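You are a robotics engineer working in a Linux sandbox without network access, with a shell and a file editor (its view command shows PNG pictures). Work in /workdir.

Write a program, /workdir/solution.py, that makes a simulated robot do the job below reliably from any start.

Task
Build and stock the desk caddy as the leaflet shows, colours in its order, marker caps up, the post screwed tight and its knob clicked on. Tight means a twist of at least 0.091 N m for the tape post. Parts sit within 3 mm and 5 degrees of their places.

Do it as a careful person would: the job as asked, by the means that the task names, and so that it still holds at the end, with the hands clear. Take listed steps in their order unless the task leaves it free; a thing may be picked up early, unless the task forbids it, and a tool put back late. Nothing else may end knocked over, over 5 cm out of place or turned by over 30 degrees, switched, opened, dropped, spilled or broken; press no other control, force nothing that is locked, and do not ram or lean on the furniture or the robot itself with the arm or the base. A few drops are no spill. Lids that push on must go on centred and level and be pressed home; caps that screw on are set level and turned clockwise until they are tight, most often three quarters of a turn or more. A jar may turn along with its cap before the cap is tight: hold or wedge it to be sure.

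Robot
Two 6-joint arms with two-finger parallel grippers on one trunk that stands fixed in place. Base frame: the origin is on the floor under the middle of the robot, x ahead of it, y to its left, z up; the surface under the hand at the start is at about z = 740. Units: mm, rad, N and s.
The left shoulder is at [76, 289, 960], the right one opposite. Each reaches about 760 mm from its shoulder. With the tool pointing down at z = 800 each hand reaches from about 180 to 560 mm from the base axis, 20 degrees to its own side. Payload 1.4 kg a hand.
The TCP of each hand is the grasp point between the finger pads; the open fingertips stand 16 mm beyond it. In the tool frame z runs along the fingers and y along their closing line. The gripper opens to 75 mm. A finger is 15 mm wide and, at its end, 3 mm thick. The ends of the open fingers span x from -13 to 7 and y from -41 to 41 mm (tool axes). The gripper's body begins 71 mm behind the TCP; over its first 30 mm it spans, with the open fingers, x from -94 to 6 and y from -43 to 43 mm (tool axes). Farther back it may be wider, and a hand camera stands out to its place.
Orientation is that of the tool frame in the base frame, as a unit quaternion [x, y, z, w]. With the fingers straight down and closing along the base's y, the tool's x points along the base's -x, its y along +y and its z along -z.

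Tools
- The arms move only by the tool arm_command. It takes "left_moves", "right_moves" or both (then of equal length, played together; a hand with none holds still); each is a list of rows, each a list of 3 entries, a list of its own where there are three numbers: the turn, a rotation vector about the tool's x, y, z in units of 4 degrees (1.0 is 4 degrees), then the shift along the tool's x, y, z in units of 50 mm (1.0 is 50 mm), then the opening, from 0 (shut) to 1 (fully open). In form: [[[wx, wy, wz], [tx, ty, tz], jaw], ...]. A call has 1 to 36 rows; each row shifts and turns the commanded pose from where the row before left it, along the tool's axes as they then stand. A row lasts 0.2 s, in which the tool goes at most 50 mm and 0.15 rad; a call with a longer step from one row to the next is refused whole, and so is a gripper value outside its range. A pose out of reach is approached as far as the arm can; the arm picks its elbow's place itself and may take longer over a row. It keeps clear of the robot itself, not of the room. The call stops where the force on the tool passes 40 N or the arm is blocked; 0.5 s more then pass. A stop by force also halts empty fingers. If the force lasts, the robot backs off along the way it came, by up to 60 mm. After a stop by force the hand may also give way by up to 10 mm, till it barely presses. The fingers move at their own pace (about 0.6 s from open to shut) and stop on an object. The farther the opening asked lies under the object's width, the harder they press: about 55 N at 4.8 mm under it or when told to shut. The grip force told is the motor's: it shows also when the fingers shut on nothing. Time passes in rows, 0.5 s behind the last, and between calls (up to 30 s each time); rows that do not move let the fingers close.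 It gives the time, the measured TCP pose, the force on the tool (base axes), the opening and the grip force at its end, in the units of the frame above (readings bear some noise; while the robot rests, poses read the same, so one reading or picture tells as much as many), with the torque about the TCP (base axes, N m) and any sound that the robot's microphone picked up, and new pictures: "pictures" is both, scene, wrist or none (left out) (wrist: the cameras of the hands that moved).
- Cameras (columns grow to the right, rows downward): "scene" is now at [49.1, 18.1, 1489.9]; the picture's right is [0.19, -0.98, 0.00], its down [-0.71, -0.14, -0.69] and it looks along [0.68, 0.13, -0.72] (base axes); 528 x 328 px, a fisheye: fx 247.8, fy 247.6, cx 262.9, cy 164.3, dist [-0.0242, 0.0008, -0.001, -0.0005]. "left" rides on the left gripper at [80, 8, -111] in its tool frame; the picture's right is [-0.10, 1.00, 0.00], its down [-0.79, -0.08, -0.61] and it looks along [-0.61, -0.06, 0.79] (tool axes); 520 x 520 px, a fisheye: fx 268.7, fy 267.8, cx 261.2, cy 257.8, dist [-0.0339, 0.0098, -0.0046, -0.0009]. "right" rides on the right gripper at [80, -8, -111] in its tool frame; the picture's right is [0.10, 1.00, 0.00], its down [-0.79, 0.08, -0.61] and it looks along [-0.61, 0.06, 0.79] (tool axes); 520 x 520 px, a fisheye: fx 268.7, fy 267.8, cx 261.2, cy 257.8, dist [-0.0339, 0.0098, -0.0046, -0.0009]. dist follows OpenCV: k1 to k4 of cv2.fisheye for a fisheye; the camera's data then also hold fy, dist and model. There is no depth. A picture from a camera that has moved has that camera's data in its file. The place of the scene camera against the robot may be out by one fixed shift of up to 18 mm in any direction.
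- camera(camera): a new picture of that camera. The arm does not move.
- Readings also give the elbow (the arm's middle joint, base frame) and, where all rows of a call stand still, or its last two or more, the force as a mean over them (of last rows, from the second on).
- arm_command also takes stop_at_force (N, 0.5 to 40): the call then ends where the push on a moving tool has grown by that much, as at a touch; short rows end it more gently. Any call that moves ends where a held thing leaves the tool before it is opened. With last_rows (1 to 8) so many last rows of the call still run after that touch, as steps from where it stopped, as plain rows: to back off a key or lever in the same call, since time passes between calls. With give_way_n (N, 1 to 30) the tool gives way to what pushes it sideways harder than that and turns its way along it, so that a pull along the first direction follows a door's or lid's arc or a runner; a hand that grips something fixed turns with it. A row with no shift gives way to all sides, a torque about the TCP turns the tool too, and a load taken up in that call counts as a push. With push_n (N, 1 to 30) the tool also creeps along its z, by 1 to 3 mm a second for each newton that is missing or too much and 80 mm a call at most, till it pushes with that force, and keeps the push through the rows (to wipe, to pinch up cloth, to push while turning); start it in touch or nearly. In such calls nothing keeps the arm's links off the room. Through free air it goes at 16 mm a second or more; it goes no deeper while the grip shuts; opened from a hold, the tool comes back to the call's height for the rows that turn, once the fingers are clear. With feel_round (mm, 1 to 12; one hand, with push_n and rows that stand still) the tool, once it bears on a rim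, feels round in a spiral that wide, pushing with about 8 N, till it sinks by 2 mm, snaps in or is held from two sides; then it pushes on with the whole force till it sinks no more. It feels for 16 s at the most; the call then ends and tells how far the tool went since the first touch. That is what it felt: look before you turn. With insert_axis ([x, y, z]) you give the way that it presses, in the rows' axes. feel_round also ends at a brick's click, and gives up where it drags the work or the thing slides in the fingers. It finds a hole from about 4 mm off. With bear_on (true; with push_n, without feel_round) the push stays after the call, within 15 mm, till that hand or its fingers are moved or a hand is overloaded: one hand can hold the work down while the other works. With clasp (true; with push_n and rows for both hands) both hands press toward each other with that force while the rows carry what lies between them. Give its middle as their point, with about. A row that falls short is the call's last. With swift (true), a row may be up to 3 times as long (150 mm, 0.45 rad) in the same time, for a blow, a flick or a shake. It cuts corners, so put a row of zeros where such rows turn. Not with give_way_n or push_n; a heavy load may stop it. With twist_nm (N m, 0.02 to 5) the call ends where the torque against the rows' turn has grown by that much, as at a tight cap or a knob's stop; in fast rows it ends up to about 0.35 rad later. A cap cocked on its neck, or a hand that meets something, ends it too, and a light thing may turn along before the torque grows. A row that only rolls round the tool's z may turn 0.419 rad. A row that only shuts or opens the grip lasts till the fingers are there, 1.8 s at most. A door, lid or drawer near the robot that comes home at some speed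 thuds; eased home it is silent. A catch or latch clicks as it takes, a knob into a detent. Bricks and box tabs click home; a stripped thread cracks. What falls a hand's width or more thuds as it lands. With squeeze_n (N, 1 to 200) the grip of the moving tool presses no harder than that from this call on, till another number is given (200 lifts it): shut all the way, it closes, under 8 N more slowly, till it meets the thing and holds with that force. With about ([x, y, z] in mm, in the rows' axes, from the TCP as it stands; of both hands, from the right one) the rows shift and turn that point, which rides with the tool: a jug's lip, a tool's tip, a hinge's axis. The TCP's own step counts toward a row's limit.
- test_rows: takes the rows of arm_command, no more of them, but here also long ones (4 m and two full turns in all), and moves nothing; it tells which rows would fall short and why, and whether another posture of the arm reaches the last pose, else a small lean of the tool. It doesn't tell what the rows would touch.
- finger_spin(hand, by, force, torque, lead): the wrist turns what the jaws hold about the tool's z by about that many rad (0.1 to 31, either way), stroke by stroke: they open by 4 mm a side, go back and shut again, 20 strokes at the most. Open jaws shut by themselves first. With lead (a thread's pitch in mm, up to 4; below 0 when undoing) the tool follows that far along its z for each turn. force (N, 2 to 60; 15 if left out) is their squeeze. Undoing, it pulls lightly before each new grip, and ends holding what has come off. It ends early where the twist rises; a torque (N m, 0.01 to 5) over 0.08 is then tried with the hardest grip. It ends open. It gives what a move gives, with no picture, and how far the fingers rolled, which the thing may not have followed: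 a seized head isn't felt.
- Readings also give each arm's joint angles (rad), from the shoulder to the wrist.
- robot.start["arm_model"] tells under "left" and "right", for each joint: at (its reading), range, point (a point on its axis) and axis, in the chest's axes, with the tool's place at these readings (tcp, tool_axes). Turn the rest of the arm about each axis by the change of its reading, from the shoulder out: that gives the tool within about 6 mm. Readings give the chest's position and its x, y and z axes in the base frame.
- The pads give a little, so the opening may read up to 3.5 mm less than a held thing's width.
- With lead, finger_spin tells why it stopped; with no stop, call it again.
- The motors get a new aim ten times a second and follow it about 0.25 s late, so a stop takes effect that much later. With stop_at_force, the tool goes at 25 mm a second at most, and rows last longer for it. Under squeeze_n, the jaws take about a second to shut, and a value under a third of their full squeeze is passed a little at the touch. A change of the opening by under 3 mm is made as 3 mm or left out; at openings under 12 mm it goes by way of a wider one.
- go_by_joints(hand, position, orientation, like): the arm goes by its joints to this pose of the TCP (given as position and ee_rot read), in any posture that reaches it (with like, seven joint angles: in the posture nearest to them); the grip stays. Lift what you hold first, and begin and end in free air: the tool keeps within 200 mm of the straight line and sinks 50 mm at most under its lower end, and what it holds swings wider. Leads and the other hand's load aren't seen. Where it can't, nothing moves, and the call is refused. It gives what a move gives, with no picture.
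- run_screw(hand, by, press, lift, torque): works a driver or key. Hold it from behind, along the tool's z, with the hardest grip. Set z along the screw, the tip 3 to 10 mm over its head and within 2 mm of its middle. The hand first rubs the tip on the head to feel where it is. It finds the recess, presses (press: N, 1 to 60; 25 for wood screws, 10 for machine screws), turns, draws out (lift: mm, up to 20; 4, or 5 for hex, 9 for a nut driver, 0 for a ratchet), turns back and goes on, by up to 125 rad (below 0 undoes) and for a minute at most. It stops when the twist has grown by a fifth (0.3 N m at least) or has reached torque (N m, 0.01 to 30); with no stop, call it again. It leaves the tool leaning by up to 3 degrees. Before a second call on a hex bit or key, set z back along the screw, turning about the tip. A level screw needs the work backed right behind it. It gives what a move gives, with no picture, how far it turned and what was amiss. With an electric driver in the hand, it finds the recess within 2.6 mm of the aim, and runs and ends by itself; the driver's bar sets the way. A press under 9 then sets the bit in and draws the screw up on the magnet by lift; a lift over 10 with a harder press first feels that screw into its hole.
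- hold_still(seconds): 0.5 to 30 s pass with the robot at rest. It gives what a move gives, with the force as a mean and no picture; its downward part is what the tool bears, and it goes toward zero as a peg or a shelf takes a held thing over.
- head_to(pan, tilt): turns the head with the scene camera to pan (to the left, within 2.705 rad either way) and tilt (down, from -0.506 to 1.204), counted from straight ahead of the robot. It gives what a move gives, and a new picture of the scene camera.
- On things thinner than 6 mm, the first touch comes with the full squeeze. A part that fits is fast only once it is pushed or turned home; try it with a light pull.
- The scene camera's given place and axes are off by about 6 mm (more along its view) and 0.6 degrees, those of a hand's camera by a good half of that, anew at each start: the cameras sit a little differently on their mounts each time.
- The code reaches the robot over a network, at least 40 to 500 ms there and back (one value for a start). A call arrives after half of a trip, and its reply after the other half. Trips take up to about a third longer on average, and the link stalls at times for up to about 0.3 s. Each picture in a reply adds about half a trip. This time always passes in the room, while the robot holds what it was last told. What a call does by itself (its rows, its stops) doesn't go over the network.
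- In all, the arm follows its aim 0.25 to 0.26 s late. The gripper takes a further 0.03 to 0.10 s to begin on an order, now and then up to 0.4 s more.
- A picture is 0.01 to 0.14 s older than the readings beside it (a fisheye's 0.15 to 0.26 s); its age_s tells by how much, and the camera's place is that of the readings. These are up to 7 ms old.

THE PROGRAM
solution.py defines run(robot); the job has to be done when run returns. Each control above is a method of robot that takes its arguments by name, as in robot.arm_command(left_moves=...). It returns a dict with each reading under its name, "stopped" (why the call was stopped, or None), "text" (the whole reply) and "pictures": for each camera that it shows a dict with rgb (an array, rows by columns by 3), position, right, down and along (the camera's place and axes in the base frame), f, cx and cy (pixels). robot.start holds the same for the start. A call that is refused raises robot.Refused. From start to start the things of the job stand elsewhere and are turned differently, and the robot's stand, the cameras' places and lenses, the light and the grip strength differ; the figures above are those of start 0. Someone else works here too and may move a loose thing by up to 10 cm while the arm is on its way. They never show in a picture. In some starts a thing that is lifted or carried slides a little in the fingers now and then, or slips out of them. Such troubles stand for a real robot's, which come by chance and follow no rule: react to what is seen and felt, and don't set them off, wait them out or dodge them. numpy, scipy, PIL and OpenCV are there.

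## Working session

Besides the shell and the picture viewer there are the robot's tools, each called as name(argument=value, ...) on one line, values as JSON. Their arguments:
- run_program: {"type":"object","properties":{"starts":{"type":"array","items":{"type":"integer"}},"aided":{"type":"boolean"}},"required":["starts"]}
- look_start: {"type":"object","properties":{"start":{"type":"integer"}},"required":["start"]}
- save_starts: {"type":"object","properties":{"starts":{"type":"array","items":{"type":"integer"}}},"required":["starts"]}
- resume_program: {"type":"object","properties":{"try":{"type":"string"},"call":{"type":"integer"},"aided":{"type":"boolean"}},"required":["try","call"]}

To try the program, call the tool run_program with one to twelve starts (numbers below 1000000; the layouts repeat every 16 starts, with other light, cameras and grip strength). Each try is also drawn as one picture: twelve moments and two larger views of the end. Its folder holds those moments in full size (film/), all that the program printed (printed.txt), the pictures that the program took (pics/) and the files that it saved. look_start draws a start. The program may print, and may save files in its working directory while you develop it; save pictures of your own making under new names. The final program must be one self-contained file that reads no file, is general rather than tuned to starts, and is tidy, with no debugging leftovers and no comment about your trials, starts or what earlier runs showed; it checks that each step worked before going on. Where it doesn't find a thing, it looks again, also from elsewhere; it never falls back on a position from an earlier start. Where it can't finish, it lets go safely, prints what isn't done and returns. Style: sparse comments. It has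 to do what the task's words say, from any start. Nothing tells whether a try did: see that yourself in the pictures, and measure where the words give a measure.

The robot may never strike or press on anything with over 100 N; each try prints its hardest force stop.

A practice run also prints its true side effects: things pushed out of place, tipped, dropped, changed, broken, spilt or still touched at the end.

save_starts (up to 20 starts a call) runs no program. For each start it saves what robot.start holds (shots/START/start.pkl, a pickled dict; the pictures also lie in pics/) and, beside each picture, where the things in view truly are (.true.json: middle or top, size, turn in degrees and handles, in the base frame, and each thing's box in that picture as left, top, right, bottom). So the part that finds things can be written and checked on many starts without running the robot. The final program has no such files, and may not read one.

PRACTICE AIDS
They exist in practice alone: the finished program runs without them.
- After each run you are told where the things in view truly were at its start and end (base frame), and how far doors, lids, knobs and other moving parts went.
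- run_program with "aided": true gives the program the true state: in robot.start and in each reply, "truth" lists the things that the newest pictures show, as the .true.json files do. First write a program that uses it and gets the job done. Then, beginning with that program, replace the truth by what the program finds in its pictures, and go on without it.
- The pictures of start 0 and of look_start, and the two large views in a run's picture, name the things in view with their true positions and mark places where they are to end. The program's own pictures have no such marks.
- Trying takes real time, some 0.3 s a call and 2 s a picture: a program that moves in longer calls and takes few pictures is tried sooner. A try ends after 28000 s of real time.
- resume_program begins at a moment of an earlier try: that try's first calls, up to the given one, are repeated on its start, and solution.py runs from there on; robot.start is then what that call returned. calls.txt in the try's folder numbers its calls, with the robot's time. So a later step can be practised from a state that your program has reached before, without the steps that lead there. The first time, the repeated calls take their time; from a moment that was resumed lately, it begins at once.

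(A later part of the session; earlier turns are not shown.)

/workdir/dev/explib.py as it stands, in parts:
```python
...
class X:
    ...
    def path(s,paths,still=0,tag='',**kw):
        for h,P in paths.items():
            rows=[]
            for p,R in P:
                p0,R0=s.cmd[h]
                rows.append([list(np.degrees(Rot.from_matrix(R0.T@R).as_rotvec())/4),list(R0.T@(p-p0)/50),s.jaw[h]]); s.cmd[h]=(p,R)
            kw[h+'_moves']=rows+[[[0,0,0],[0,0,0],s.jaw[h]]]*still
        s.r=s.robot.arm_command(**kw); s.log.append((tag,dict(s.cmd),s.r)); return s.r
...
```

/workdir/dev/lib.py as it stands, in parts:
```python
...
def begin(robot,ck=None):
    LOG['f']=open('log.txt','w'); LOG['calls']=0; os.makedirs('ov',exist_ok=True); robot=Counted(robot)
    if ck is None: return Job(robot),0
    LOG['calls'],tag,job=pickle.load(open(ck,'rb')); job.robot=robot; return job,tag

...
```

```bash
cd /workdir/dev/src; cat h_plan.py f_arm.py
```

```text
# ---------------------------------------------------------------- clearance, paths and grasps

PAD = np.array([0.0, 0, 7])
SPINS = np.array([flat(0, 0, 0, a) for a in np.arange(24) * np.pi / 12])
SYMMETRIES = {"long wall": SPINS[:1], "cross wall": SPINS[::12], "plate": SPINS[::12], "memo": SPINS[::12], "base": SPINS[:1],
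              "post": SPINS, "knob": SPINS, "roll": SPINS, "marker": SPINS}
Grasp = namedtuple("Grasp", "tool width opening cost slack skew", defaults=[0.0, 0.0])
Reach = namedtuple("Reach", "score tool symmetry")


class Trouble(Exception):
    """A step has not worked; it may be tried again."""


def pinches(closing, up, width, spare, points, leans, flips=(1,), lean_cost=0.5):
    """Grasps across an axis at some points (x, y, z and a cost), leaning about that axis by so many degrees."""
    grasps = []
    for (*point, cost), lean, flip in product(points, leans, flips):
        z, y = rot(closing, lean * DEG) @ -up, flip * closing
        R = np.array([np.cross(y, z), y, z]).T
        grasps.append(Grasp(frame(point - R @ PAD, R), width, min(FULL_OPENING, width + spare), cost + lean_cost * min(abs(lean) / 45, 1.5) ** 1.5))
    return grasps


def awkward(grasps, variants):
    """Grasps for tight spots: askew by some degrees, so that the thing turns as the jaws shut, shallower, or with another opening."""
    return [g._replace(tool=g.tool @ frame(-back * Z), opening=opening, cost=g.cost + 0.5 + abs(skew) / 40 + back / 15, skew=sign * skew * DEG)
            for g, (skew, back, opening) in product(grasps, variants) for sign in (1, -1)[:1 + bool(skew)]]


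def askew(tools, angle):
    """Poses turned about the upright through the pads."""
    out = flat(0, 0, 0, angle) @ tools
    return shifted(out, (tools - out)[..., :3, :] @ np.append(PAD, 1))


LEANS, ALL_ROUND = [*range(-50, 51, 10), -45, 45], range(-180, 180, 10)
GRASPS = {
    "long wall": pinches(Y, Z, 5, 20, [(x, 0, WALL_TOP - 13, abs(x) / 60) for x in (-38, -6, 3, 15, 30, 50)], LEANS, (1, -1)),
    "cross wall": pinches(Y, Z, 5, 18, [(0, 0, 55, 0), (-13, 0, 54, 0.3), (13, 0, 54, 0.3)], LEANS),
    "plate": pinches(Y, Z, 55.4, 20, [(x, 0, 12.5, abs(x) / 50) for x in (-30, -15, 0, 15, 30)], LEANS),
    "memo": pinches(Y, Z, 41.6, 24, [(0, 0, 68, 0)], LEANS) + pinches(X, Z, 20.7, 24, [(0, 0, 68, 0.3), (0, 0, 76, 0.6)], LEANS),
    "post": pinches(Y, Z, 2 * POST_RADIUS, 24, [(0, 0, z, 0) for z in (24, 38, 52)], ALL_ROUND, lean_cost=0.2),
    "knob": pinches(Y, Z, 2 * KNOB_RADIUS, 24, [(0, 0, 11.5, 0), (0, 0, 13.5, 0.2)], LEANS),
    "roll": pinches(Y, Z, 42, 24, [(0, 0, 11.5, 0), (0, 0, 13.5, 0.2)], LEANS),
    "marker": pinches(Y, Z, 2 * MARKER_RADIUS, 20, [(0, 0, 108, 0), (0, 0, 92, 0.3), (0, 0, 78, 0.6)], LEANS),
}
AWKWARD = {
    "plate": awkward(GRASPS["plate"], [(10, 0, 75), (18, 0, 75), (25, 0, 75)]),
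    "post": awkward(GRASPS["post"], [(0, 5, 41), (15, 0, 52), (15, 5, 48), (30, 4, 60)]),
}
SCREWING = pinches(Y, Z, 2 * POST_RADIUS, 24, [(0, 0, 52, 0)], range(-40, 41, 10), lean_cost=1.5)


def ease(arm, tools):
    """How comfortably an arm reaches poses: 1 at best, negative if it doesn't; and the readings there."""
    q, spare = arm.joints_to(tools)
    room = np.minimum(q - JOINT_LOW, JOINT_HIGH - q) - (0.04, 0.04, 0.04, 0.04, 0.25, 0.05)
    return np.minimum(np.minimum((spare - 7) / 30, room.min(-1) / 0.25), 1), q


def trunk_gap(side, P):
    """How far points are from the robot's trunk and from the arm's own shoulder."""
    beyond = np.stack([P[..., 0], np.abs(P[..., 1]), P[..., 2]], -1) - (165, 430, 860)
    return np.minimum(norm(np.maximum(beyond, 0)) + np.minimum(beyond.max(-1), 0), norm(P[..., :2] - shoulder(side)[:2]) - 68)


def hand_solids(width):
    """The hand's convex bodies, each with its pose in the tool's axes and the room that it needs."""
    fingers = [(solid, frame(sign * width / 2 * Y), room) for kind, sign in (("left finger", -1), ("right finger", 1))
               for solid, room in zip(SHAPES[kind].solids, (1.0, 1.5, 3.0))]
    return fingers + [(solid, np.eye(4), 5.0) for solid in SHAPES["palm"].solids]


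def carried(thing, local):
    return [(solid, local, 0.0) for solid in thing.shape.solids]


class Obstacles:
    """What one arm may hit, as points."""

    def __init__(self, arm, without=(), more=(), other_arm=True):
        self.arm, world = arm, arm.world
        holders = (None,) + (tuple(a for a in world.arms if a is not arm) if other_arm else ())
        clouds = [apply(t.pose(), t.shape.skin) for t in world.present() if t.root().parent in holders and t not in without]
        clouds += [apply(pose, solid.coat) for other in holders[1:] for _, solid, pose in other.solids()]
        self.points = np.concatenate([[-1e3 * X], *clouds, *more])
        self.tree = cKDTree(self.points)

    def gaps(self, qs, solids, enough=25.0):
        """How far the arm stays from everything at each set of readings, beyond the room that it needs."""
        arm = self.arm
        tools, balls, (readings, joints, _) = arm.true_pose(qs), arm.balls(qs), linkage(arm.side, qs)
        gaps = np.minimum(self.tree.query(balls)[0], balls[..., 2] - TABLE).min(1) - BALL_RADIUS - 5
        gaps = np.minimum(np.minimum(gaps, enough), trunk_gap(arm.side, joints[:, 4]) - 65 - arm.berth)
        for solid, local, room in solids:
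            near = trunk_gap(arm.side, apply(readings @ local, solid.centre[None])[:, 0]) - solid.radius - arm.berth < gaps
            gaps[near] = np.minimum(gaps[near], trunk_gap(arm.side, apply(readings[near] @ local, solid.coat)).min(1) - arm.berth)
            poses = tools @ local
            gaps = np.minimum(gaps, apply(poses, solid.points)[..., 2].min(1) - TABLE - room)
            centres = apply(poses, solid.centre[None])[:, 0]
            for i in np.flatnonzero(self.tree.query(centres)[0] - solid.radius - room < gaps):
                near = self.points[self.tree.query_ball_point(centres[i], solid.radius + room + max(gaps[i], 0))]
                gaps[i] = min(gaps[i], solid.distance(apply(inverse(poses[i]), near)).min(initial=np.inf) - room)
        return gaps


def joint_line(arm, a, b, stride=35.0):
    """Readings from a (left out) to b, each a row's way from the last."""
    tools = linkage(arm.side, np.linspace(a, b, 9))[0]
    steps = np.array([twist(inverse(A) @ B) for A, B in zip(tools, tools[1:])])
    count = int(8 * max(norm(steps[:, :3]).max() / stride, norm(steps[:, 3:]).max() / (stride / 290))) + 1
    return np.linspace(a, b, count + 1)[1:]


def plan_path(arm, goal, solids):
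    """Readings that lead from the present ones to a goal in a wide berth, or None."""
    obstacles, rng, start = Obstacles(arm), arm.world.rng, arm.angles()
    ends = np.array([start, goal])
    at_ends, end_points = np.minimum(obstacles.gaps(ends, solids), 12), arm.true_pose(ends)[:, :3, 3]

    def raised(q, height):
        tool = arm.true_pose(q)
        inward = unit((shoulder(arm.side) - tool[:3, 3]) * (1, 1, 0))
        eases, qs = ease(arm, np.array([shifted(tool, h * (Z + t * inward)) for h in (height, height / 2) for t in (0, 0.3, 0.8, -0.4)]))
        return qs[eases > 0][0] if height and eases.max() > 0 else q

    def escape(q):
        """Small steps up and out of a tight spot."""
        way = [q]
        for _ in range(14):
            tries = np.clip(way[-1] + 0.07 * unit(rng.normal(size=(40, 6))), JOINT_LOW + 0.05, JOINT_HIGH - 0.05)
            tries = tries[joints_for(arm.side, linkage(arm.side, tries)[0])[1] > 6]
            if len(tries):
                way.append(tries[np.argmax(obstacles.gaps(tries, solids, 30) + 0.3 * arm.true_pose(tries)[:, 2, 3])])
        return way[::2]

    def routes():
        heights = sorted(product((0, 50, 110, 180), repeat=2), key=sum)
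        for a, b in heights:
            yield [start, raised(start, a), raised(goal, b), goal]
        out, back = escape(start), escape(goal)[::-1]
        for a, b in heights:
            yield [*out, raised(out[-1], a), raised(back[0], b), *back]
        for _ in range(60):
            a, b = raised(out[-1], rng.uniform(0, 150)), raised(back[0], rng.uniform(0, 150))
            yield [*out, a, np.clip((a + b) / 2 + rng.normal(size=6) * 0.45, JOINT_LOW + 0.1, JOINT_HIGH - 0.1), b, *back]

    hand = np.concatenate([apply(local, solid.points) for solid, local, _ in solids])
    end_lows, least, best = apply(arm.true_pose(ends), hand)[..., 2].min(1), np.inf, None
    for count, stops in enumerate(routes()):
        legs = [(a, b) for a, b in zip(stops, stops[1:]) if a is not b]
        fine = [joint_line(arm, a, b, 18.0) for a, b in legs]
        tools, gaps = arm.true_pose(np.concatenate(fine)), obstacles.gaps(np.concatenate(fine), solids)
        away, aside = (norm((tools[:, None, :3, 3] - end_points)[..., :n]) for n in (3, 2))
        too_low = np.minimum((end_lows + 0.8 * aside - 15).min(1), TABLE + 85) - apply(tools, hand)[..., 2].min(1)
        shortfall = max((np.minimum((at_ends - 1.5 + 0.2 * away).min(1), 22) - gaps).max(), 0.2 * too_low.max())
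        if shortfall < least and (gaps > np.minimum((np.minimum(at_ends, 0.6 * at_ends) - 1.5 + 0.06 * away).min(1), 10)).all():
            rooms = [part.min() for part in np.split(gaps, np.cumsum([len(line) for line in fine])[:-1])]
            least, best = shortfall, np.concatenate([joint_line(arm, *leg, np.clip(14 + 2 * room, 14, 35)) for leg, room in zip(legs, rooms)])
        if least <= (0 if count < 15 else 6 if count < 31 else 1e3):
            break
    return best


class Station:
    """How one arm can have its hand on a thing that is at a certain pose, coming from above."""

    def __init__(self, arm, thing, pose, lift, spare=None):
        self.arm, self.thing, self.pose, self.lift, self.spare = arm, thing, pose, lift, spare
        self.symmetries = SYMMETRIES[thing.kind]
        self.rated = {}

    @cached_property
    def obstacles(self):
        return Obstacles(self.arm, [self.thing], [apply(self.pose, self.thing.shape.skin)], other_arm=False)

    def eases(self, grasps):
        """For each grasp and each way round the ease of reaching, the readings from low to high, and the tool's pose."""
        tools = self.pose @ self.symmetries @ np.array([grasp.tool for grasp in grasps])[:, None]
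        for i, grasp in enumerate(grasps):
            if grasp.skew and self.spare is None:
                tools[i] = askew(tools[i], grasp.skew)
        down = tools[..., 2, 2] < -0.45
        eases, qs = np.full(down.shape, -1.0), np.zeros(down.shape + (3, 6))
        found, qs[down] = ease(self.arm, np.stack([shifted(tools[down], t * self.lift * Z) for t in (0, 0.5, 1)], 1))
        eases[down] = found.min(1)
        return eases + [[grasp.slack / 20] for grasp in grasps], qs, tools

    def reach(self, grasp):
        """The best way to have a grasp here, or None."""
        if id(grasp) not in self.rated:
            (eases, qs, tools), best = (a[0] for a in self.eases([grasp])), None
            solids = hand_solids(grasp.opening if self.spare is None else min(FULL_OPENING, grasp.width + self.spare))
            for i in np.argsort(-eases):
                if eases[i] <= 0 or (best and best.score >= eases[i] - 0.05):
                    break
                if all(self.obstacles.gaps(q[None], solids, 1.0)[0] > -grasp.slack for q in qs[i]):
                    score = eases[i] - 0.08 * (6 - self.roominess(qs[i, :1], solids))
                    if not best or score > best.score:
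                        best = Reach(score, tools[i], self.symmetries[i])
            self.rated[id(grasp)] = (grasp, best)
        return self.rated[id(grasp)][1]

    def usable(self, grasps):
        return [grasp for grasp, eases in zip(grasps, self.eases(grasps)[0]) if eases.max() > 0 and self.reach(grasp)] if grasps else []

    def roominess(self, qs, solids):
        return self.obstacles.gaps(qs, solids[1:3] + solids[4:], 6.0)[0]


def best_grasp(stations, grasps, beat=-np.inf):
    """The grasp that suits one arm best at all of its stations, with its score, if that beats a given one."""
    best = (-np.inf, None)
    if not grasps:
        return best
    eases = np.array([station.eases(grasps)[0].max(1) for station in stations])
    hopes = np.where(eases.min(0) > 0, eases.sum(0) - [grasp.cost for grasp in grasps], -np.inf)
    for i in np.argsort(-hopes):
        if hopes[i] <= max(best[0], beat):
            break
        if all(station.reach(grasps[i]) for station in stations):
            score = sum(station.reach(grasps[i]).score for station in stations) - grasps[i].cost
            best = max(best, (score, grasps[i]), key=lambda b: b[0])
    return best


def best_arc(arms, post):
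    """The hand and the grasp with which a standing post is best turned, and the tool's poses about its foot, clockwise."""
    turns, options, foot = spin(2, -np.arange(0, 360, 5) * DEG), [], post.pose()[:3, 3]
    for arm in arms:
        obstacles = Obstacles(arm, [post], other_arm=False)
        for grasp in SCREWING:
            tools = np.array([frame(R=R) for R in turns]) @ grasp.tool
            eases, qs = ease(arm, shifted(tools, foot))
            eases[ease(arm, shifted(tools, foot + 35 * Z))[0] < 0] = 0
            for i in np.flatnonzero(eases > 0.15):
                eases[i] *= obstacles.gaps(qs[i:i + 1], hand_solids(grasp.opening), 5.0)[0] > 3
            for first, count in product(range(len(turns)), (6, 9, 12, 15, 18, 21)):
                arc = (first + np.arange(count + 1)) % len(turns)
                if eases[arc].min() > 0.15:
                    options.append((np.log(count) + eases[arc].min() - grasp.cost, arm, grasp, tools[arc]))
    if not options:
        raise Trouble("no hand can turn the post")
    return max(options, key=lambda option: option[0])[1:]
# ---------------------------------------------------------------- the arms

FRICTION_BAND = np.array([4.6, 14.5, 8, 5.3, 7.2, 7.4]) * 1e-3
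STIFFNESS = np.array([80.0, 80, 80, 40, 15, 15])
OFFSETS, FLEX, PLAY, STAND, WANDER = (slice(6 * i, 6 * i + 6) for i in range(5))
WANDER_SPREAD = np.array([0.08, 0.05, 0.05, 0.1, 0.08, 0.08]) * DEG
BALL_RADIUS = 48.0
BALL = Solid(BALL_RADIUS * unit(grid(*[(-1, 0, 1)] * 3)))


def read_pose(reply, name):
    return frame(reply[name + "_position"], Rotation.from_quat(reply[name + "_ee_rot"]).as_matrix())


def camera_pose(data):
    u, _, vt = np.linalg.svd(np.array([data["right"], data["down"], data["along"]], float).T)
    return frame(data["position"], u @ vt)


class Arm:
    """Where a hand truly is: its joint readings, corrected by errors that the pictures reveal."""

    def __init__(self, world, name, start):
        self.world, self.name, self.side = world, name, 1 if name == "left" else -1
        self.errors = np.zeros(30)
        self.errors[FLEX] = np.array([0, 0.04, 0.04, 0.5, 0.9, 0]) * DEG
        self.errors[PLAY] = np.array([-0.16, -0.04, 0, 0, -0.04, -0.05]) * DEG
        self.at = world.enrol(self, np.r_[np.array([1, 1, 1, 2.5, 2, 2.5, 0, 0.06, 0.08, 0.25, 0.6, 0.5]) * DEG,
                                          np.full(6, 0.03 * DEG), loose(9, 9, 0.5, 0.01), WANDER_SPREAD])
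        self.lag, self.push, self.trim, self.band = np.zeros(6), np.zeros(6), np.zeros(6), FRICTION_BAND
        self.command, self.jaw, self.held, self.grasp, self.berth = read_pose(start, name), FULL_OPENING, None, None, 2.0
        self.q = self.aim = joints_for(self.side, self.command)[0]
        mount = inverse(read_pose(start, name)) @ camera_pose(start["pictures"][name])
        self.camera = Body(world, "camera", None, self, mount, loose(2.8, 2.8, 0.35, 0.35))
        self.fingers = [Body(world, kind, None, self, np.eye(4)) for kind in ("left finger", "right finger")]
        self.palm = Body(world, "palm", None, self, np.eye(4))
        self.read(start)
        world.arms.append(self)

    def read(self, reply):
        q = joints_for(self.side, read_pose(reply, self.name))[0]
        self.lag = np.clip(self.lag + (q - self.q) / 0.003, -1, 1)
        self.unsettle(np.exp(-np.maximum(np.abs(q - self.q) - 0.001, 0) / 0.02))
        self.q, self.width = q, reply[self.name + "_gripper_width"]
        self.force, self.torque = np.array(reply[self.name + "_force"]), np.array(reply[self.name + "_wrist_torque"])
        self.grip = reply[self.name + "_grip_force"]  #D
        for finger, sign in zip(self.fingers, (-1, 1)):
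            finger.local = frame(sign * self.width / 2 * Y)
        self.cached = None

    def unsettle(self, kept, more=1.0):
        at = slice(self.at.start + WANDER.start, self.at.stop)
        self.errors[WANDER] *= kept
        self.world.forget(at, kept * np.ones(6), more * WANDER_SPREAD * np.sqrt(1 - kept ** 2))
        self.cached = None

    def nudge(self, d):
        self.errors += d
        self.cached = None

    def stand(self):
        return frame(shoulder(self.side)) @ motion(self.errors[STAND]) @ frame(-shoulder(self.side))

    def bias(self, q):
        return self.errors[OFFSETS] + self.errors[FLEX] * joint_loads(self.side, q)

    def true_pose(self, q):
        return self.stand() @ linkage(self.side, q + self.bias(q))[0]

    def joints_to(self, T):
        """The angles at which the tool truly has this pose, and the stretch left."""
        q, spare = joints_for(self.side, inverse(self.stand()) @ T)
        return q - self.bias(q - self.bias(q)), spare

    def state(self):
        if self.cached is None:
            loads = joint_loads(self.side, self.q)
            T, points, axes = linkage(self.side, self.angles() + self.bias(self.q))
            stand = self.stand()
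            points, axes = apply(stand, points), axes @ stand[:3, :3].T
            J = np.r_[np.cross(points, axes).T, axes.T]
            self.cached = stand @ T, np.c_[J, J * loads, J * self.lag, adjoint(frame(shoulder(self.side))), J]
        return self.cached

    def pose(self):
        return self.state()[0]

    def jacobian(self):
        J = np.zeros((6, len(self.world.covariance)))
        J[:, self.at] = self.state()[1]
        return J

    def balls(self, q):
        """The centres of balls that cover the links between the shoulder and the hand."""
        _, P, axes = linkage(self.side, q + self.bias(q))
        elbow, wrist, hand = P[..., 2, :], P[..., 3, :], P[..., 4, :]
        bend = elbow + FOREARM[0] * spin(2, -self.side * q[..., 0]) @ spin(1, q[..., 1] + q[..., 2]) @ X
        centres = [P[..., 1, :] + t * (elbow - P[..., 1, :]) for t in (0.4, 0.6, 0.8, 1)] + [wrist, hand]
        centres += [wrist + t * (bend - wrist) for t in (0.2, 0.4, 0.6, 0.8, 1)] + [hand + 58 * self.side * axes[..., 4, :]]
        return apply(self.stand(), np.stack(centres, -2))

    def solids(self):
        """The convex bodies of the whole arm, each with its owner and pose."""
        hand = [(body, solid, body.pose()) for body in self.fingers + [self.palm] for solid in body.shape.solids]
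        return hand + [(self, BALL, frame(centre)) for centre in self.balls(self.q)]

    def blockers(self, picture):
        if picture.camera is self.camera:
            return [entry + (1.5,) for entry in self.solids() if entry[0] is not self and entry[1] not in CAMERA_SOLIDS]
        return [entry + (4.0,) for entry in self.solids()]

    def angles(self):
        """The readings, corrected by the joints' present play."""
        return self.q + self.errors[PLAY] * self.lag + self.errors[WANDER]

    def lead(self, qs, newtons=0.0):
        """The poses to command so that the joints go through these angles in spite of play and friction, pressing down if held up."""
        poses, last = [], self.angles()
        for q in qs:
            self.push = np.where(np.abs(q - last) > 0.0007, np.sign(q - last), 0.6 * self.push)
            self.aim, last = q - self.errors[PLAY] * np.where(np.abs(self.push) == 1, self.push, self.lag) - self.errors[WANDER], q
            T, points, axes = linkage(self.side, q)
            strain = newtons * np.cross(axes, points - T[:3, 3])[:, 2] / 1000 / STIFFNESS
            poses.append(linkage(self.side, np.clip(self.aim + self.band * self.push + self.trim + strain, JOINT_LOW, JOINT_HIGH))[0])
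        return poses

    def learn(self):
        """Adapts the allowance for friction to where a free move has ended."""
        with open("learn.pkl", "ab") as f: pickle.dump((LOG["calls"], self.side, self.aim, self.q, self.push, self.band, self.trim), f)  #D
        miss = np.clip(self.aim - self.q, -0.01, 0.01) * (np.abs(self.push) == 1)
        self.band = np.clip(self.band + 0.04 * miss * self.push, 0.5 * FRICTION_BAND, 2 * FRICTION_BAND)
        self.trim += 0.04 * miss

    def rows(self, poses):
        """The rows that take the command through these poses."""
        rows = []
        for T in poses:
            start, step = self.command, twist(inverse(self.command) @ T)
            count = int(max(norm(step[:3]) / 49, norm(step[3:]) / 0.147)) + 1
            for k in range(count):
                following = blend(start, T, (k + 1) / count)
                step, self.command = twist(inverse(self.command) @ following), following
                rows.append([(step[3:] / (4 * DEG)).tolist(), (step[:3] / 50).tolist(), self.jaw / FULL_OPENING])
        return rows
```

```bash
cd /workdir; cat > solution.py <<'E'
import sys; sys.path.insert(0,'/workdir/dev')
from lib import *
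def run(robot):
    job,first=begin(robot); job.run()
E
(nohup top -b -d 30 -n 120 -w 160 2>&1 | grep --line-buffered -E "^top|^%Cpu|MiB Mem|python" > /tmp/top.log &)
```

```text
(no output)
```

run_program(starts=[1,3])

```text
start 1: the program ran to its end; ended at 1393 s after 770 calls; force stops 0; side effects: none; picture: runs/034_start1/film.png
truly, at the start (base frame, mm): caddy base middle [481.0, 1.0, 753.0], turned -80.0 degrees; long caddy wall middle [297.0, -19.0, 772.0], turned -94.0 degrees; long caddy wall middle [339.0, -22.0, 772.0], turned -94.0 degrees; caddy cross wall middle [566.0, 337.0, 777.0], turned -3.0 degrees; caddy cross wall middle [564.0, 299.0, 777.0], turned -3.0 degrees; caddy cross wall middle [562.0, 261.0, 777.0], turned -3.0 degrees; caddy cross wall middle [560.0, 224.0, 777.0], turned -3.0 degrees; marker plate middle [412.0, 301.0, 748.0], turned -134.0 degrees; red felt marker middle [580.0, -332.0, 805.0], turned -83.0 degrees; blue felt marker middle [569.0, -241.0, 805.0], turned -83.0 degrees; green felt marker middle [574.0, -287.0, 805.0], turned -83.0 degrees; yellow memo block middle [359.0, 166.0, 779.0], turned 26.0 degrees; pink memo block middle [533.0, 424.0, 779.0], turned -16.0 degrees; purple tape roll middle [317.0, -311.0, 747.0], turned 131.0 degrees; orange tape roll middle [372.0, -419.0, 747.0], turned 98.0 degrees; black tape roll middle [410.0, -351.0, 747.0], turned -91.0 degrees
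truly, at the end (base frame, mm): caddy base middle [482.0, 2.0, 753.0], turned -80.0 degrees; long caddy wall middle [451.0, 34.0, 775.0], turned -80.0 degrees; long caddy wall middle [500.0, 43.0, 776.0], turned -80.0 degrees; caddy cross wall middle [461.0, 119.0, 787.0], turned 10.0 degrees; caddy cross wall middle [466.0, 90.0, 787.0], turned 10.0 degrees; caddy cross wall middle [471.0, 62.0, 787.0], turned 10.0 degrees; caddy cross wall middle [489.0, -42.0, 787.0], turned 10.0 degrees; marker plate middle [481.0, 10.0, 806.0], turned 99.0 degrees; red felt marker middle [475.0, 42.0, 815.0], turned -3.0 degrees; blue felt marker middle [480.0, 10.0, 815.0], turned -5.0 degrees; green felt marker middle [486.0, -21.0, 815.0], turned -19.0 degrees; yellow memo block middle [464.0, 105.0, 793.0], turned -80.0 degrees; pink memo block middle [470.0, 77.0, 793.0], turned -80.0 degrees; purple tape roll middle [500.0, -103.0, 761.0], turned 50.0 degrees; orange tape roll middle [500.0, -103.0, 776.0], turned 31.0 degrees; black tape roll middle [500.0, -103.0, 791.0], turned -171.0 degrees
The caddy is built and stocked.

start 3: the program ran to its end; ended at 1577 s after 862 calls; force stops 0; side effects: none; picture: runs/034_start3/film.png
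truly, at the start (base frame, mm): caddy base middle [529.0, 76.0, 753.0], turned -104.0 degrees; long caddy wall middle [336.0, 41.0, 772.0], turned -72.0 degrees; long caddy wall middle [376.0, 54.0, 772.0], turned -72.0 degrees; caddy cross wall middle [493.0, 395.0, 777.0], turned 7.0 degrees; caddy cross wall middle [498.0, 357.0, 777.0], turned 7.0 degrees; caddy cross wall middle [503.0, 319.0, 777.0], turned 7.0 degrees; caddy cross wall middle [507.0, 281.0, 777.0], turned 7.0 degrees; marker plate middle [375.0, 381.0, 748.0], turned -77.0 degrees; red felt marker middle [558.0, -208.0, 805.0], turned -93.0 degrees; blue felt marker middle [563.0, -116.0, 805.0], turned -93.0 degrees; green felt marker middle [561.0, -162.0, 805.0], turned -93.0 degrees; yellow memo block middle [542.0, 464.0, 779.0], turned 6.0 degrees; pink memo block middle [390.0, 278.0, 779.0], turned -154.0 degrees; purple tape roll middle [476.0, -136.0, 747.0], turned 105.0 degrees; orange tape roll middle [379.0, -117.0, 747.0], turned 34.0 degrees; black tape roll middle [545.0, -336.0, 747.0], turned -42.0 degrees
truly, at the end (base frame, mm): caddy base middle [527.0, 78.0, 753.0], turned -105.0 degrees; long caddy wall middle [512.0, 121.0, 776.0], turned -105.0 degrees; long caddy wall middle [561.0, 108.0, 776.0], turned -105.0 degrees; caddy cross wall middle [516.0, 35.0, 787.0], turned -15.0 degrees; caddy cross wall middle [543.0, 138.0, 787.0], turned -15.0 degrees; caddy cross wall middle [550.0, 165.0, 787.0], turned -15.0 degrees; caddy cross wall middle [558.0, 193.0, 787.0], turned -15.0 degrees; marker plate middle [531.0, 87.0, 806.0], turned -105.0 degrees; red felt marker middle [538.0, 118.0, 816.0], turned -104.0 degrees; blue felt marker middle [530.0, 87.0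, 815.0], turned -120.0 degrees; green felt marker middle [523.0, 57.0, 816.0], turned -135.0 degrees; yellow memo block middle [553.0, 179.0, 793.0], turned -105.0 degrees; pink memo block middle [545.0, 151.0, 793.0], turned -105.0 degrees; purple tape roll middle [499.0, -25.0, 761.0], turned 132.0 degrees; orange tape roll middle [500.0, -24.0, 776.0], turned 65.0 degrees; black tape roll middle [500.0, -24.0, 791.0], turned 38.0 degrees
The caddy is built and stocked.
```

```bash
cd /workdir; tail -12 /tmp/top.log; for s in 1 3; do echo == $s; grep -E "TROUBLE|STOPPED|SHORT|miss|final|doubts|errors|camera keys|find again|seek|check " runs/034_start$s/log.txt | cut -c1-260 | head -50; done
```

```text
top - 16:49:09 up  6:10,  0 users,  load average: 0.00, 0.00, 0.07
%Cpu(s):  0.1 us,  0.2 sy,  0.0 ni, 99.7 id,  0.0 wa,  0.0 hi,  0.0 si,  0.0 st 
MiB Mem :   3984.7 total,   3723.9 free,    318.4 used,    132.9 buff/cache     
  439 root      20   0   47456  30692   5452 S   0.4   0.8   1:14.14 python3.13
top - 16:49:39 up  6:10,  0 users,  load average: 0.00, 0.00, 0.07
%Cpu(s):  0.1 us,  0.2 sy,  0.0 ni, 99.7 id,  0.0 wa,  0.0 hi,  0.0 si,  0.0 st 
MiB Mem :   3984.7 total,   3724.8 free,    320.0 used,    127.9 buff/cache     
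  439 root      20   0   47456  30692   5452 S   0.3   0.8   1:14.24 python3.13
top - 16:50:09 up  6:11,  0 users,  load average: 0.00, 0.00, 0.06
%Cpu(s):  0.1 us,  0.1 sy,  0.0 ni, 99.7 id,  0.0 wa,  0.0 hi,  0.0 si,  0.0 st 
MiB Mem :   3984.7 total,   3724.8 free,    320.0 used,    127.9 buff/cache     
  439 root      20   0   47456  30692   5452 S   0.3   0.8   1:14.34 python3.13
== 1
[34] camera keys ['stopped', 'text', 'taken', 'pictures']
[58] camera keys ['stopped', 'text', 'taken', 'pictures']
[82] camera keys ['stopped', 'text', 'taken', 'pictures']
[109] camera keys ['stopped', 'text', 'taken', 'pictures']
[136] camera keys ['stopped', 'text', 'taken', 'pictures']
[162] camera keys ['stopped', 'text', 'taken', 'pictures']
[189] camera keys ['stopped', 'text', 'taken', 'pictures']
[218] camera keys ['stopped', 'text', 'taken', 'pictures']
[245]     miss black roll <e0.41 c0.19 s0.81 n118 NO> 1 far 248.18
[252]     miss black roll <e0.44 c0.11 s0.84 n122 NO> 2 far 241.97
[458] camera keys ['stopped', 'text', 'taken', 'pictures']
[462] check black roll <e0.89 c0.07 s1.00 n141>
[486] camera keys ['stopped', 'text', 'taken', 'pictures']
[511] camera keys ['stopped', 'text', 'taken', 'pictures']
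[537] camera keys ['stopped', 'text', 'taken', 'pictures']
[561] camera keys ['stopped', 'text', 'taken', 'pictures']
[590] camera keys ['stopped', 'text', 'taken', 'pictures']
[618] TROUBLE the yellow memo does not sit right
[621] camera keys ['stopped', 'text', 'taken', 'pictures']
[649] camera keys ['stopped', 'text', 'taken', 'pictures']
[675] camera keys ['stopped', 'text', 'taken', 'pictures']
[702] camera keys ['stopped', 'text', 'taken', 'pictures']
[727] camera keys ['stopped', 'text', 'taken', 'pictures']
[754] final long:0.73/0.1 long:0.77/0.1 cros:0.48/0.1 cros:0.50/0.1 cros:0.65/0.4 cros:0.89/0.5 plat:0.73/0.4 roll:0.83/0.4 roll:0.70/0.1 roll:0.98/0.3 roll:0.88/0.4 knob:0.61/0.9 memo:0.95/0.2 memo:0.85/0.3 mark:0.93/0.4
[757] final long:0.80/0.3 cros:0.99/0.3 cros:0.92/0.4 cros:0.82/0.5 cros:0.84/0.5 plat:0.90/0.7 roll:0.95/0.3 roll:0.86/0.4 roll:0.83/0.2 roll:0.65/0.5 knob:0.36/1.0 memo:0.79/0.4 memo:0.77/0.5 mark:0.99/0.4 mark:0.91/0.5 mark:0.91/0.5
[760] final long:0.89/0.3 long:0.15/0.1 cros:0.86/0.6 cros:0.88/0.3 cros:0.81/0.3 cros:0.83/0.3 plat:0.71/0.4 roll:0.65/0.4 knob:0.45/0.5 memo:0.76/0.4 memo:0.96/0.4 mark:0.90/0.5 mark:0.78/0.4 mark:0.78/0.4
[760] doubts []
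[760] errors (0.8 0.5) (0.3 0.3) (0.9 0.5) (0.8 0.5) (0.7 0.5) (0.7 0.5) (0.7 0.4) (4.2 0.4) (1.0 0.3) (1.2 1.0) (1.1 0.5) (1.0 0.5) (1.6 0.6) (1.4 1.5) (2.1 0.8) (1.9 0.1) (1.9 0.3) (1.6 0.1)
== 3
[34] camera keys ['stopped', 'text', 'taken', 'pictures']
[58] camera keys ['stopped', 'text', 'taken', 'pictures']
[83] camera keys ['stopped', 'text', 'taken', 'pictures']
[108] camera keys ['stopped', 'text', 'taken', 'pictures']
[134] camera keys ['stopped', 'text', 'taken', 'pictures']
[160] camera keys ['stopped', 'text', 'taken', 'pictures']
[186] camera keys ['stopped', 'text', 'taken', 'pictures']
[214] camera keys ['stopped', 'text', 'taken', 'pictures']
[226]     miss black roll <e0.42 c0.15 s1.00 n146 NO> 1 far 230.24
[491] camera keys ['stopped', 'text', 'taken', 'pictures']
[494]     miss purple roll <e0.28 c0.00 s1.00 n145 NO> 1 far 161.78
[494] TROUBLE the purple roll is not where it was
[497] camera keys ['stopped', 'text', 'taken', 'pictures']
[509] camera keys ['stopped', 'text', 'taken', 'pictures']
[509] find again purple roll (0.5) (1.0 0.0 0.0 422.4 0.0 1.0 0.0 -171.5 0.0 0.0 1.0 740.0)
[534] camera keys ['stopped', 'text', 'taken', 'pictures']
[559] camera keys ['stopped', 'text', 'taken', 'pictures']
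[584] camera keys ['stopped', 'text', 'taken', 'pictures']
[607] camera keys ['stopped', 'text', 'taken', 'pictures']
[635] camera keys ['stopped', 'text', 'taken', 'pictures']
[658] TROUBLE the yellow memo does not sit right
[673] TROUBLE the yellow memo does not sit right
[687] TROUBLE the yellow memo does not sit right
[728] camera keys ['stopped', 'text', 'taken', 'pictures']
[754] camera keys ['stopped', 'text', 'taken', 'pictures']
[781] camera keys ['stopped', 'text', 'taken', 'pictures']
[806] camera keys ['stopped', 'text', 'taken', 'pictures']
[826] TROUBLE the green marker does not sit right
[846] final long:0.53/0.1 long:0.56/0.3 cros:1.00/0.4 cros:0.97/0.3 cros:0.96/0.4 cros:0.98/0.7 plat:0.88/0.6 roll:0.81/0.3 roll:0.97/0.4 roll:0.76/0.1 roll:0.85/0.5 knob:0.81/1.0 memo:0.90/0.4 memo:0.78/0.4 mark:0.96/0.4 mark:0.95/0.6 mark:0.93/0.5
[849] final long:0.68/0.2 long:0.82/0.0 cros:0.69/0.1 cros:0.75/0.1 cros:0.93/0.4 cros:0.94/0.5 plat:0.70/0.5 roll:0.67/0.3 roll:0.93/0.2 roll:0.83/0.2 roll:0.82/0.5 knob:0.62/0.9 memo:0.88/0.2 memo:0.83/0.3 mark:0.66/0.1 mark:1.00/0.1 mark:0.93/0.5
[852] final long:0.84/0.1 long:0.78/0.3 cros:0.87/0.6 cros:0.99/0.3 cros:0.76/0.3 cros:0.91/0.4 plat:0.64/0.5 roll:0.67/0.0 roll:0.60/0.1 roll:0.78/0.5 knob:0.55/0.7 memo:0.96/0.4 memo:0.94/0.4 mark:0.78/0.5 mark:0.91/0.5 mark:0.92/0.4
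[852] doubts []
[852] errors (0.7 0.2) (0.3 0.2) (0.5 0.4) (0.6 0.6) (0.7 0.6) (0.6 0.3) (0.6 0.4) (4.9 0.3) (0.7 0.8) (1.0 0.9) (1.2 0.2) (0.8 0.3) (1.2 0.9) (0.3 0.8) (1.1 1.0) (1.9 0.1) (2.0 0.3) (2.7 0.3)
```

View /workdir/runs/034_start1/film.png

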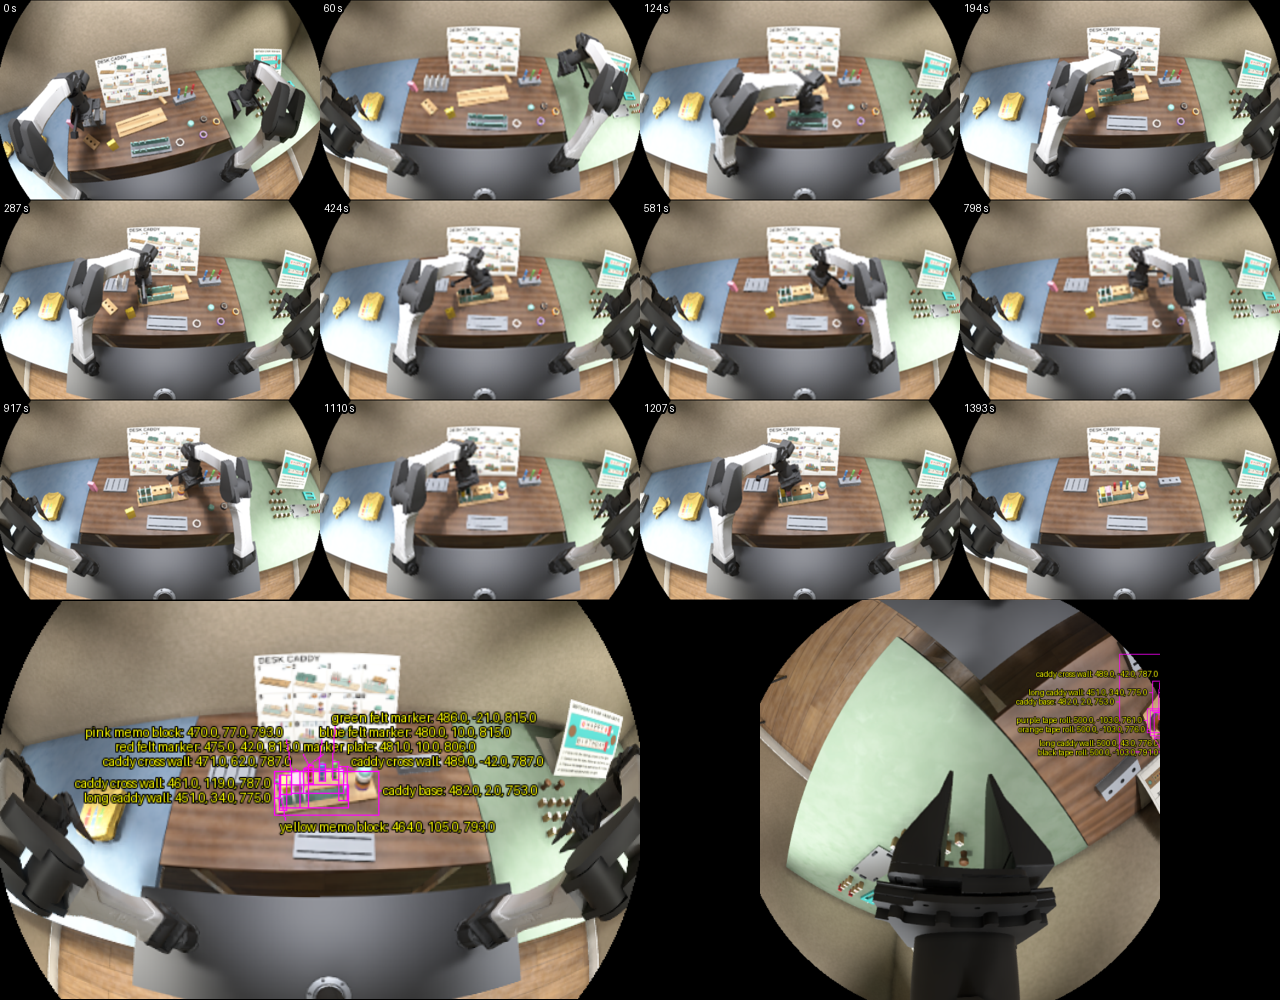

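```bash
cd /workdir; grep -E "^%Cpu|python" /tmp/top.log | awk '{ if ($1 ~ /Cpu/) printf "%s ", $2; }' ; echo; grep python /tmp/top.log | awk '$9>5' | sed -n '1,6p;40,46p'; ls -la --time-style=full-iso runs/034_start1/log.txt runs/034_start3/log.txt runs/034_start1/ck_* runs/034_start3/ck_* | awk '{print $7,$9}' | cut -c1-8,19- | tr '\n' ' '; echo; sed -n '/^\[59[0-9]\]/,/^\[621\]/p' runs/034_start1/log.txt | cut -c1-200
```

```text
0.0 5.3 66.9 19.5 91.5 35.3 4.7 5.4 4.5 4.4 5.4 4.0 5.4 4.2 4.0 0.9 11.6 5.7 5.4 3.6 1.7 1.3 1.4 1.4 1.4 1.4 1.3 0.6 1.7 3.1 3.5 6.3 7.1 6.1 5.0 3.8 4.4 5.6 4.6 1.7 5.8 1.6 4.2 2.9 4.4 3.4 3.8 5.1 4.6 1.8 3.1 1.5 3.5 1.0 1.2 3.2 0.5 21.7 1.0 0.2 0.2 0.2 0.1 0.2 0.1 0.1 0.1 0.1 0.1 0.2 0.2 0.2 0.1 0.2 0.1 0.1 0.2 0.2 0.1 0.1 0.1 0.1 
 6926 agent     20   0  508752 130756  54484 R   6.0   3.2   0:01.79 python3.13
 6930 agent     20   0  507696 131280  55264 S  73.6   3.2   0:23.49 python3.13
 6926 agent     20   0  563684 187372  54996 S  61.9   4.6   0:20.38 python3.13
 6926 agent     20   0  659760 283512  54996 R  29.6   6.9   0:29.28 python3.13
 6930 agent     20   0  653120 277156  55328 R   9.2   6.8   0:26.24 python3.13
 6930 agent     20   0  688444 312496  55328 R  99.0   7.7   0:55.98 python3.13
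16:11:33 runs/034_start1/ck_0033.pkl 16:12:21 runs/034_start1/ck_0057.pkl 16:13:01 runs/034_start1/ck_0081.pkl 16:13:46 runs/034_start1/ck_0108.pkl 16:14:31 runs/034_start1/ck_0135.pkl 16:15:15 runs/034_start1/ck_0161.pkl 16:15:59 runs/034_start1/ck_0188.pkl 16:17:27 runs/034_start1/ck_0217.pkl 16:23:44 runs/034_start1/ck_0457.pkl 16:24:25 runs/034_start1/ck_0485.pkl 16:25:06 runs/034_start1/ck_0510.pkl 16:25:47 runs/034_start1/ck_0536.pkl 16:26:31 runs/034_start1/ck_0560.pkl 16:27:36 runs/034_start1/ck_0589.pkl 16:29:23 runs/034_start1/ck_0648.pkl 16:30:18 runs/034_start1/ck_0674.pkl 16:31:12 runs/034_start1/ck_0701.pkl 16:32:07 runs/034_start1/ck_0726.pkl 16:33:03 runs/034_start1/ck_0751.pkl 16:33:16 runs/034_start1/log.txt 16:11:56 runs/034_start3/ck_0033.pkl 16:12:45 runs/034_start3/ck_0057.pkl 16:13:29 runs/034_start3/ck_0082.pkl 16:14:09 runs/034_start3/ck_0107.pkl 16:14:50 runs/034_start3/ck_0133.pkl 16:15:34 runs/034_start3/ck_0159.pkl 16:16:21 runs/034_start3/ck_0185.pkl 16:17:34 runs/034_start3/ck_0213.pkl 16:24:46 runs/034_start3/ck_0490.pkl 16:25:48 runs/034_start3/ck_0533.pkl 16:26:33 runs/034_start3/ck_0558.pkl 16:27:18 runs/034_start3/ck_0583.pkl 16:28:01 runs/034_start3/ck_0606.pkl 16:29:09 runs/034_start3/ck_0634.pkl 16:32:39 runs/034_start3/ck_0727.pkl 16:33:24 runs/034_start3/ck_0753.pkl 16:34:19 runs/034_start3/ck_0780.pkl 16:35:16 runs/034_start3/ck_0805.pkl 16:36:55 runs/034_start3/ck_0843.pkl 16:37:07 runs/034_start3/log.txt 
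[590] camera keys ['stopped', 'text', 'taken', 'pictures']
[590] plan yellow memo left 1.45 lean 10.00 (-1.2 0.0 74.9) None
[595]   sight yellow memo <e0.91 c0.94 s1.00 n126>
[597]   sight yellow memo <e0.90 c0.95 s1.00 n126>
[598]    settle (1.1 0.3 0.5)
[598]   at grasp (-1.2 -0.2 -0.3 0.0 -0.1 -0.1)
[599]   width 41.60 grip 18.10
[601]   held <e0.86 c0.95 s0.81 n102> width 41.60 (-0.5 0.0 -0.8 0.3 0.4 -0.1)
[604]   sight base <e0.79 c0.14 s0.31 n204>
[604]   approach <e0.87 c0.71 s0.78 n98> (-0.8 3.1 13.0 0.4 -0.0 -0.0) grip (-0.7 -0.0 -0.2 0.1 0.5 -0.1)
[606]   sight base <e0.81 c0.19 s0.28 n188>
[606]   approach <e0.82 c0.73 s0.83 n104> (-0.8 1.2 0.9 0.2 0.1 0.0) grip (-0.8 0.0 0.0 0.1 0.5 -0.1)
[607]   ready (0.8 0.9 0.8 0.1 -0.2 -0.0)
[608]   entry 65.80 (0.2 0.3 58.8) (0.8 0.1 0.1)
[610]   entry 50.80 (0.7 0.5 42.6) (0.0 -0.5 0.8)
[613]   down (0.8 1.8 1.5 0.1 -0.0 0.0) force (2.6 -0.6 5.8)
[614]   seen (-2.6 1.5 2.3 0.1 2.1 -0.2) force (4.3 -2.3 5.2)
[618]   sight yellow memo <e0.95 c0.94 s0.49 n62>
[618]   released (0.9 1.2 2.8 -0.8 -0.8 -0.4)
[618] TROUBLE the yellow memo does not sit right
[621] camera keys ['stopped', 'text', 'taken', 'pictures']
```

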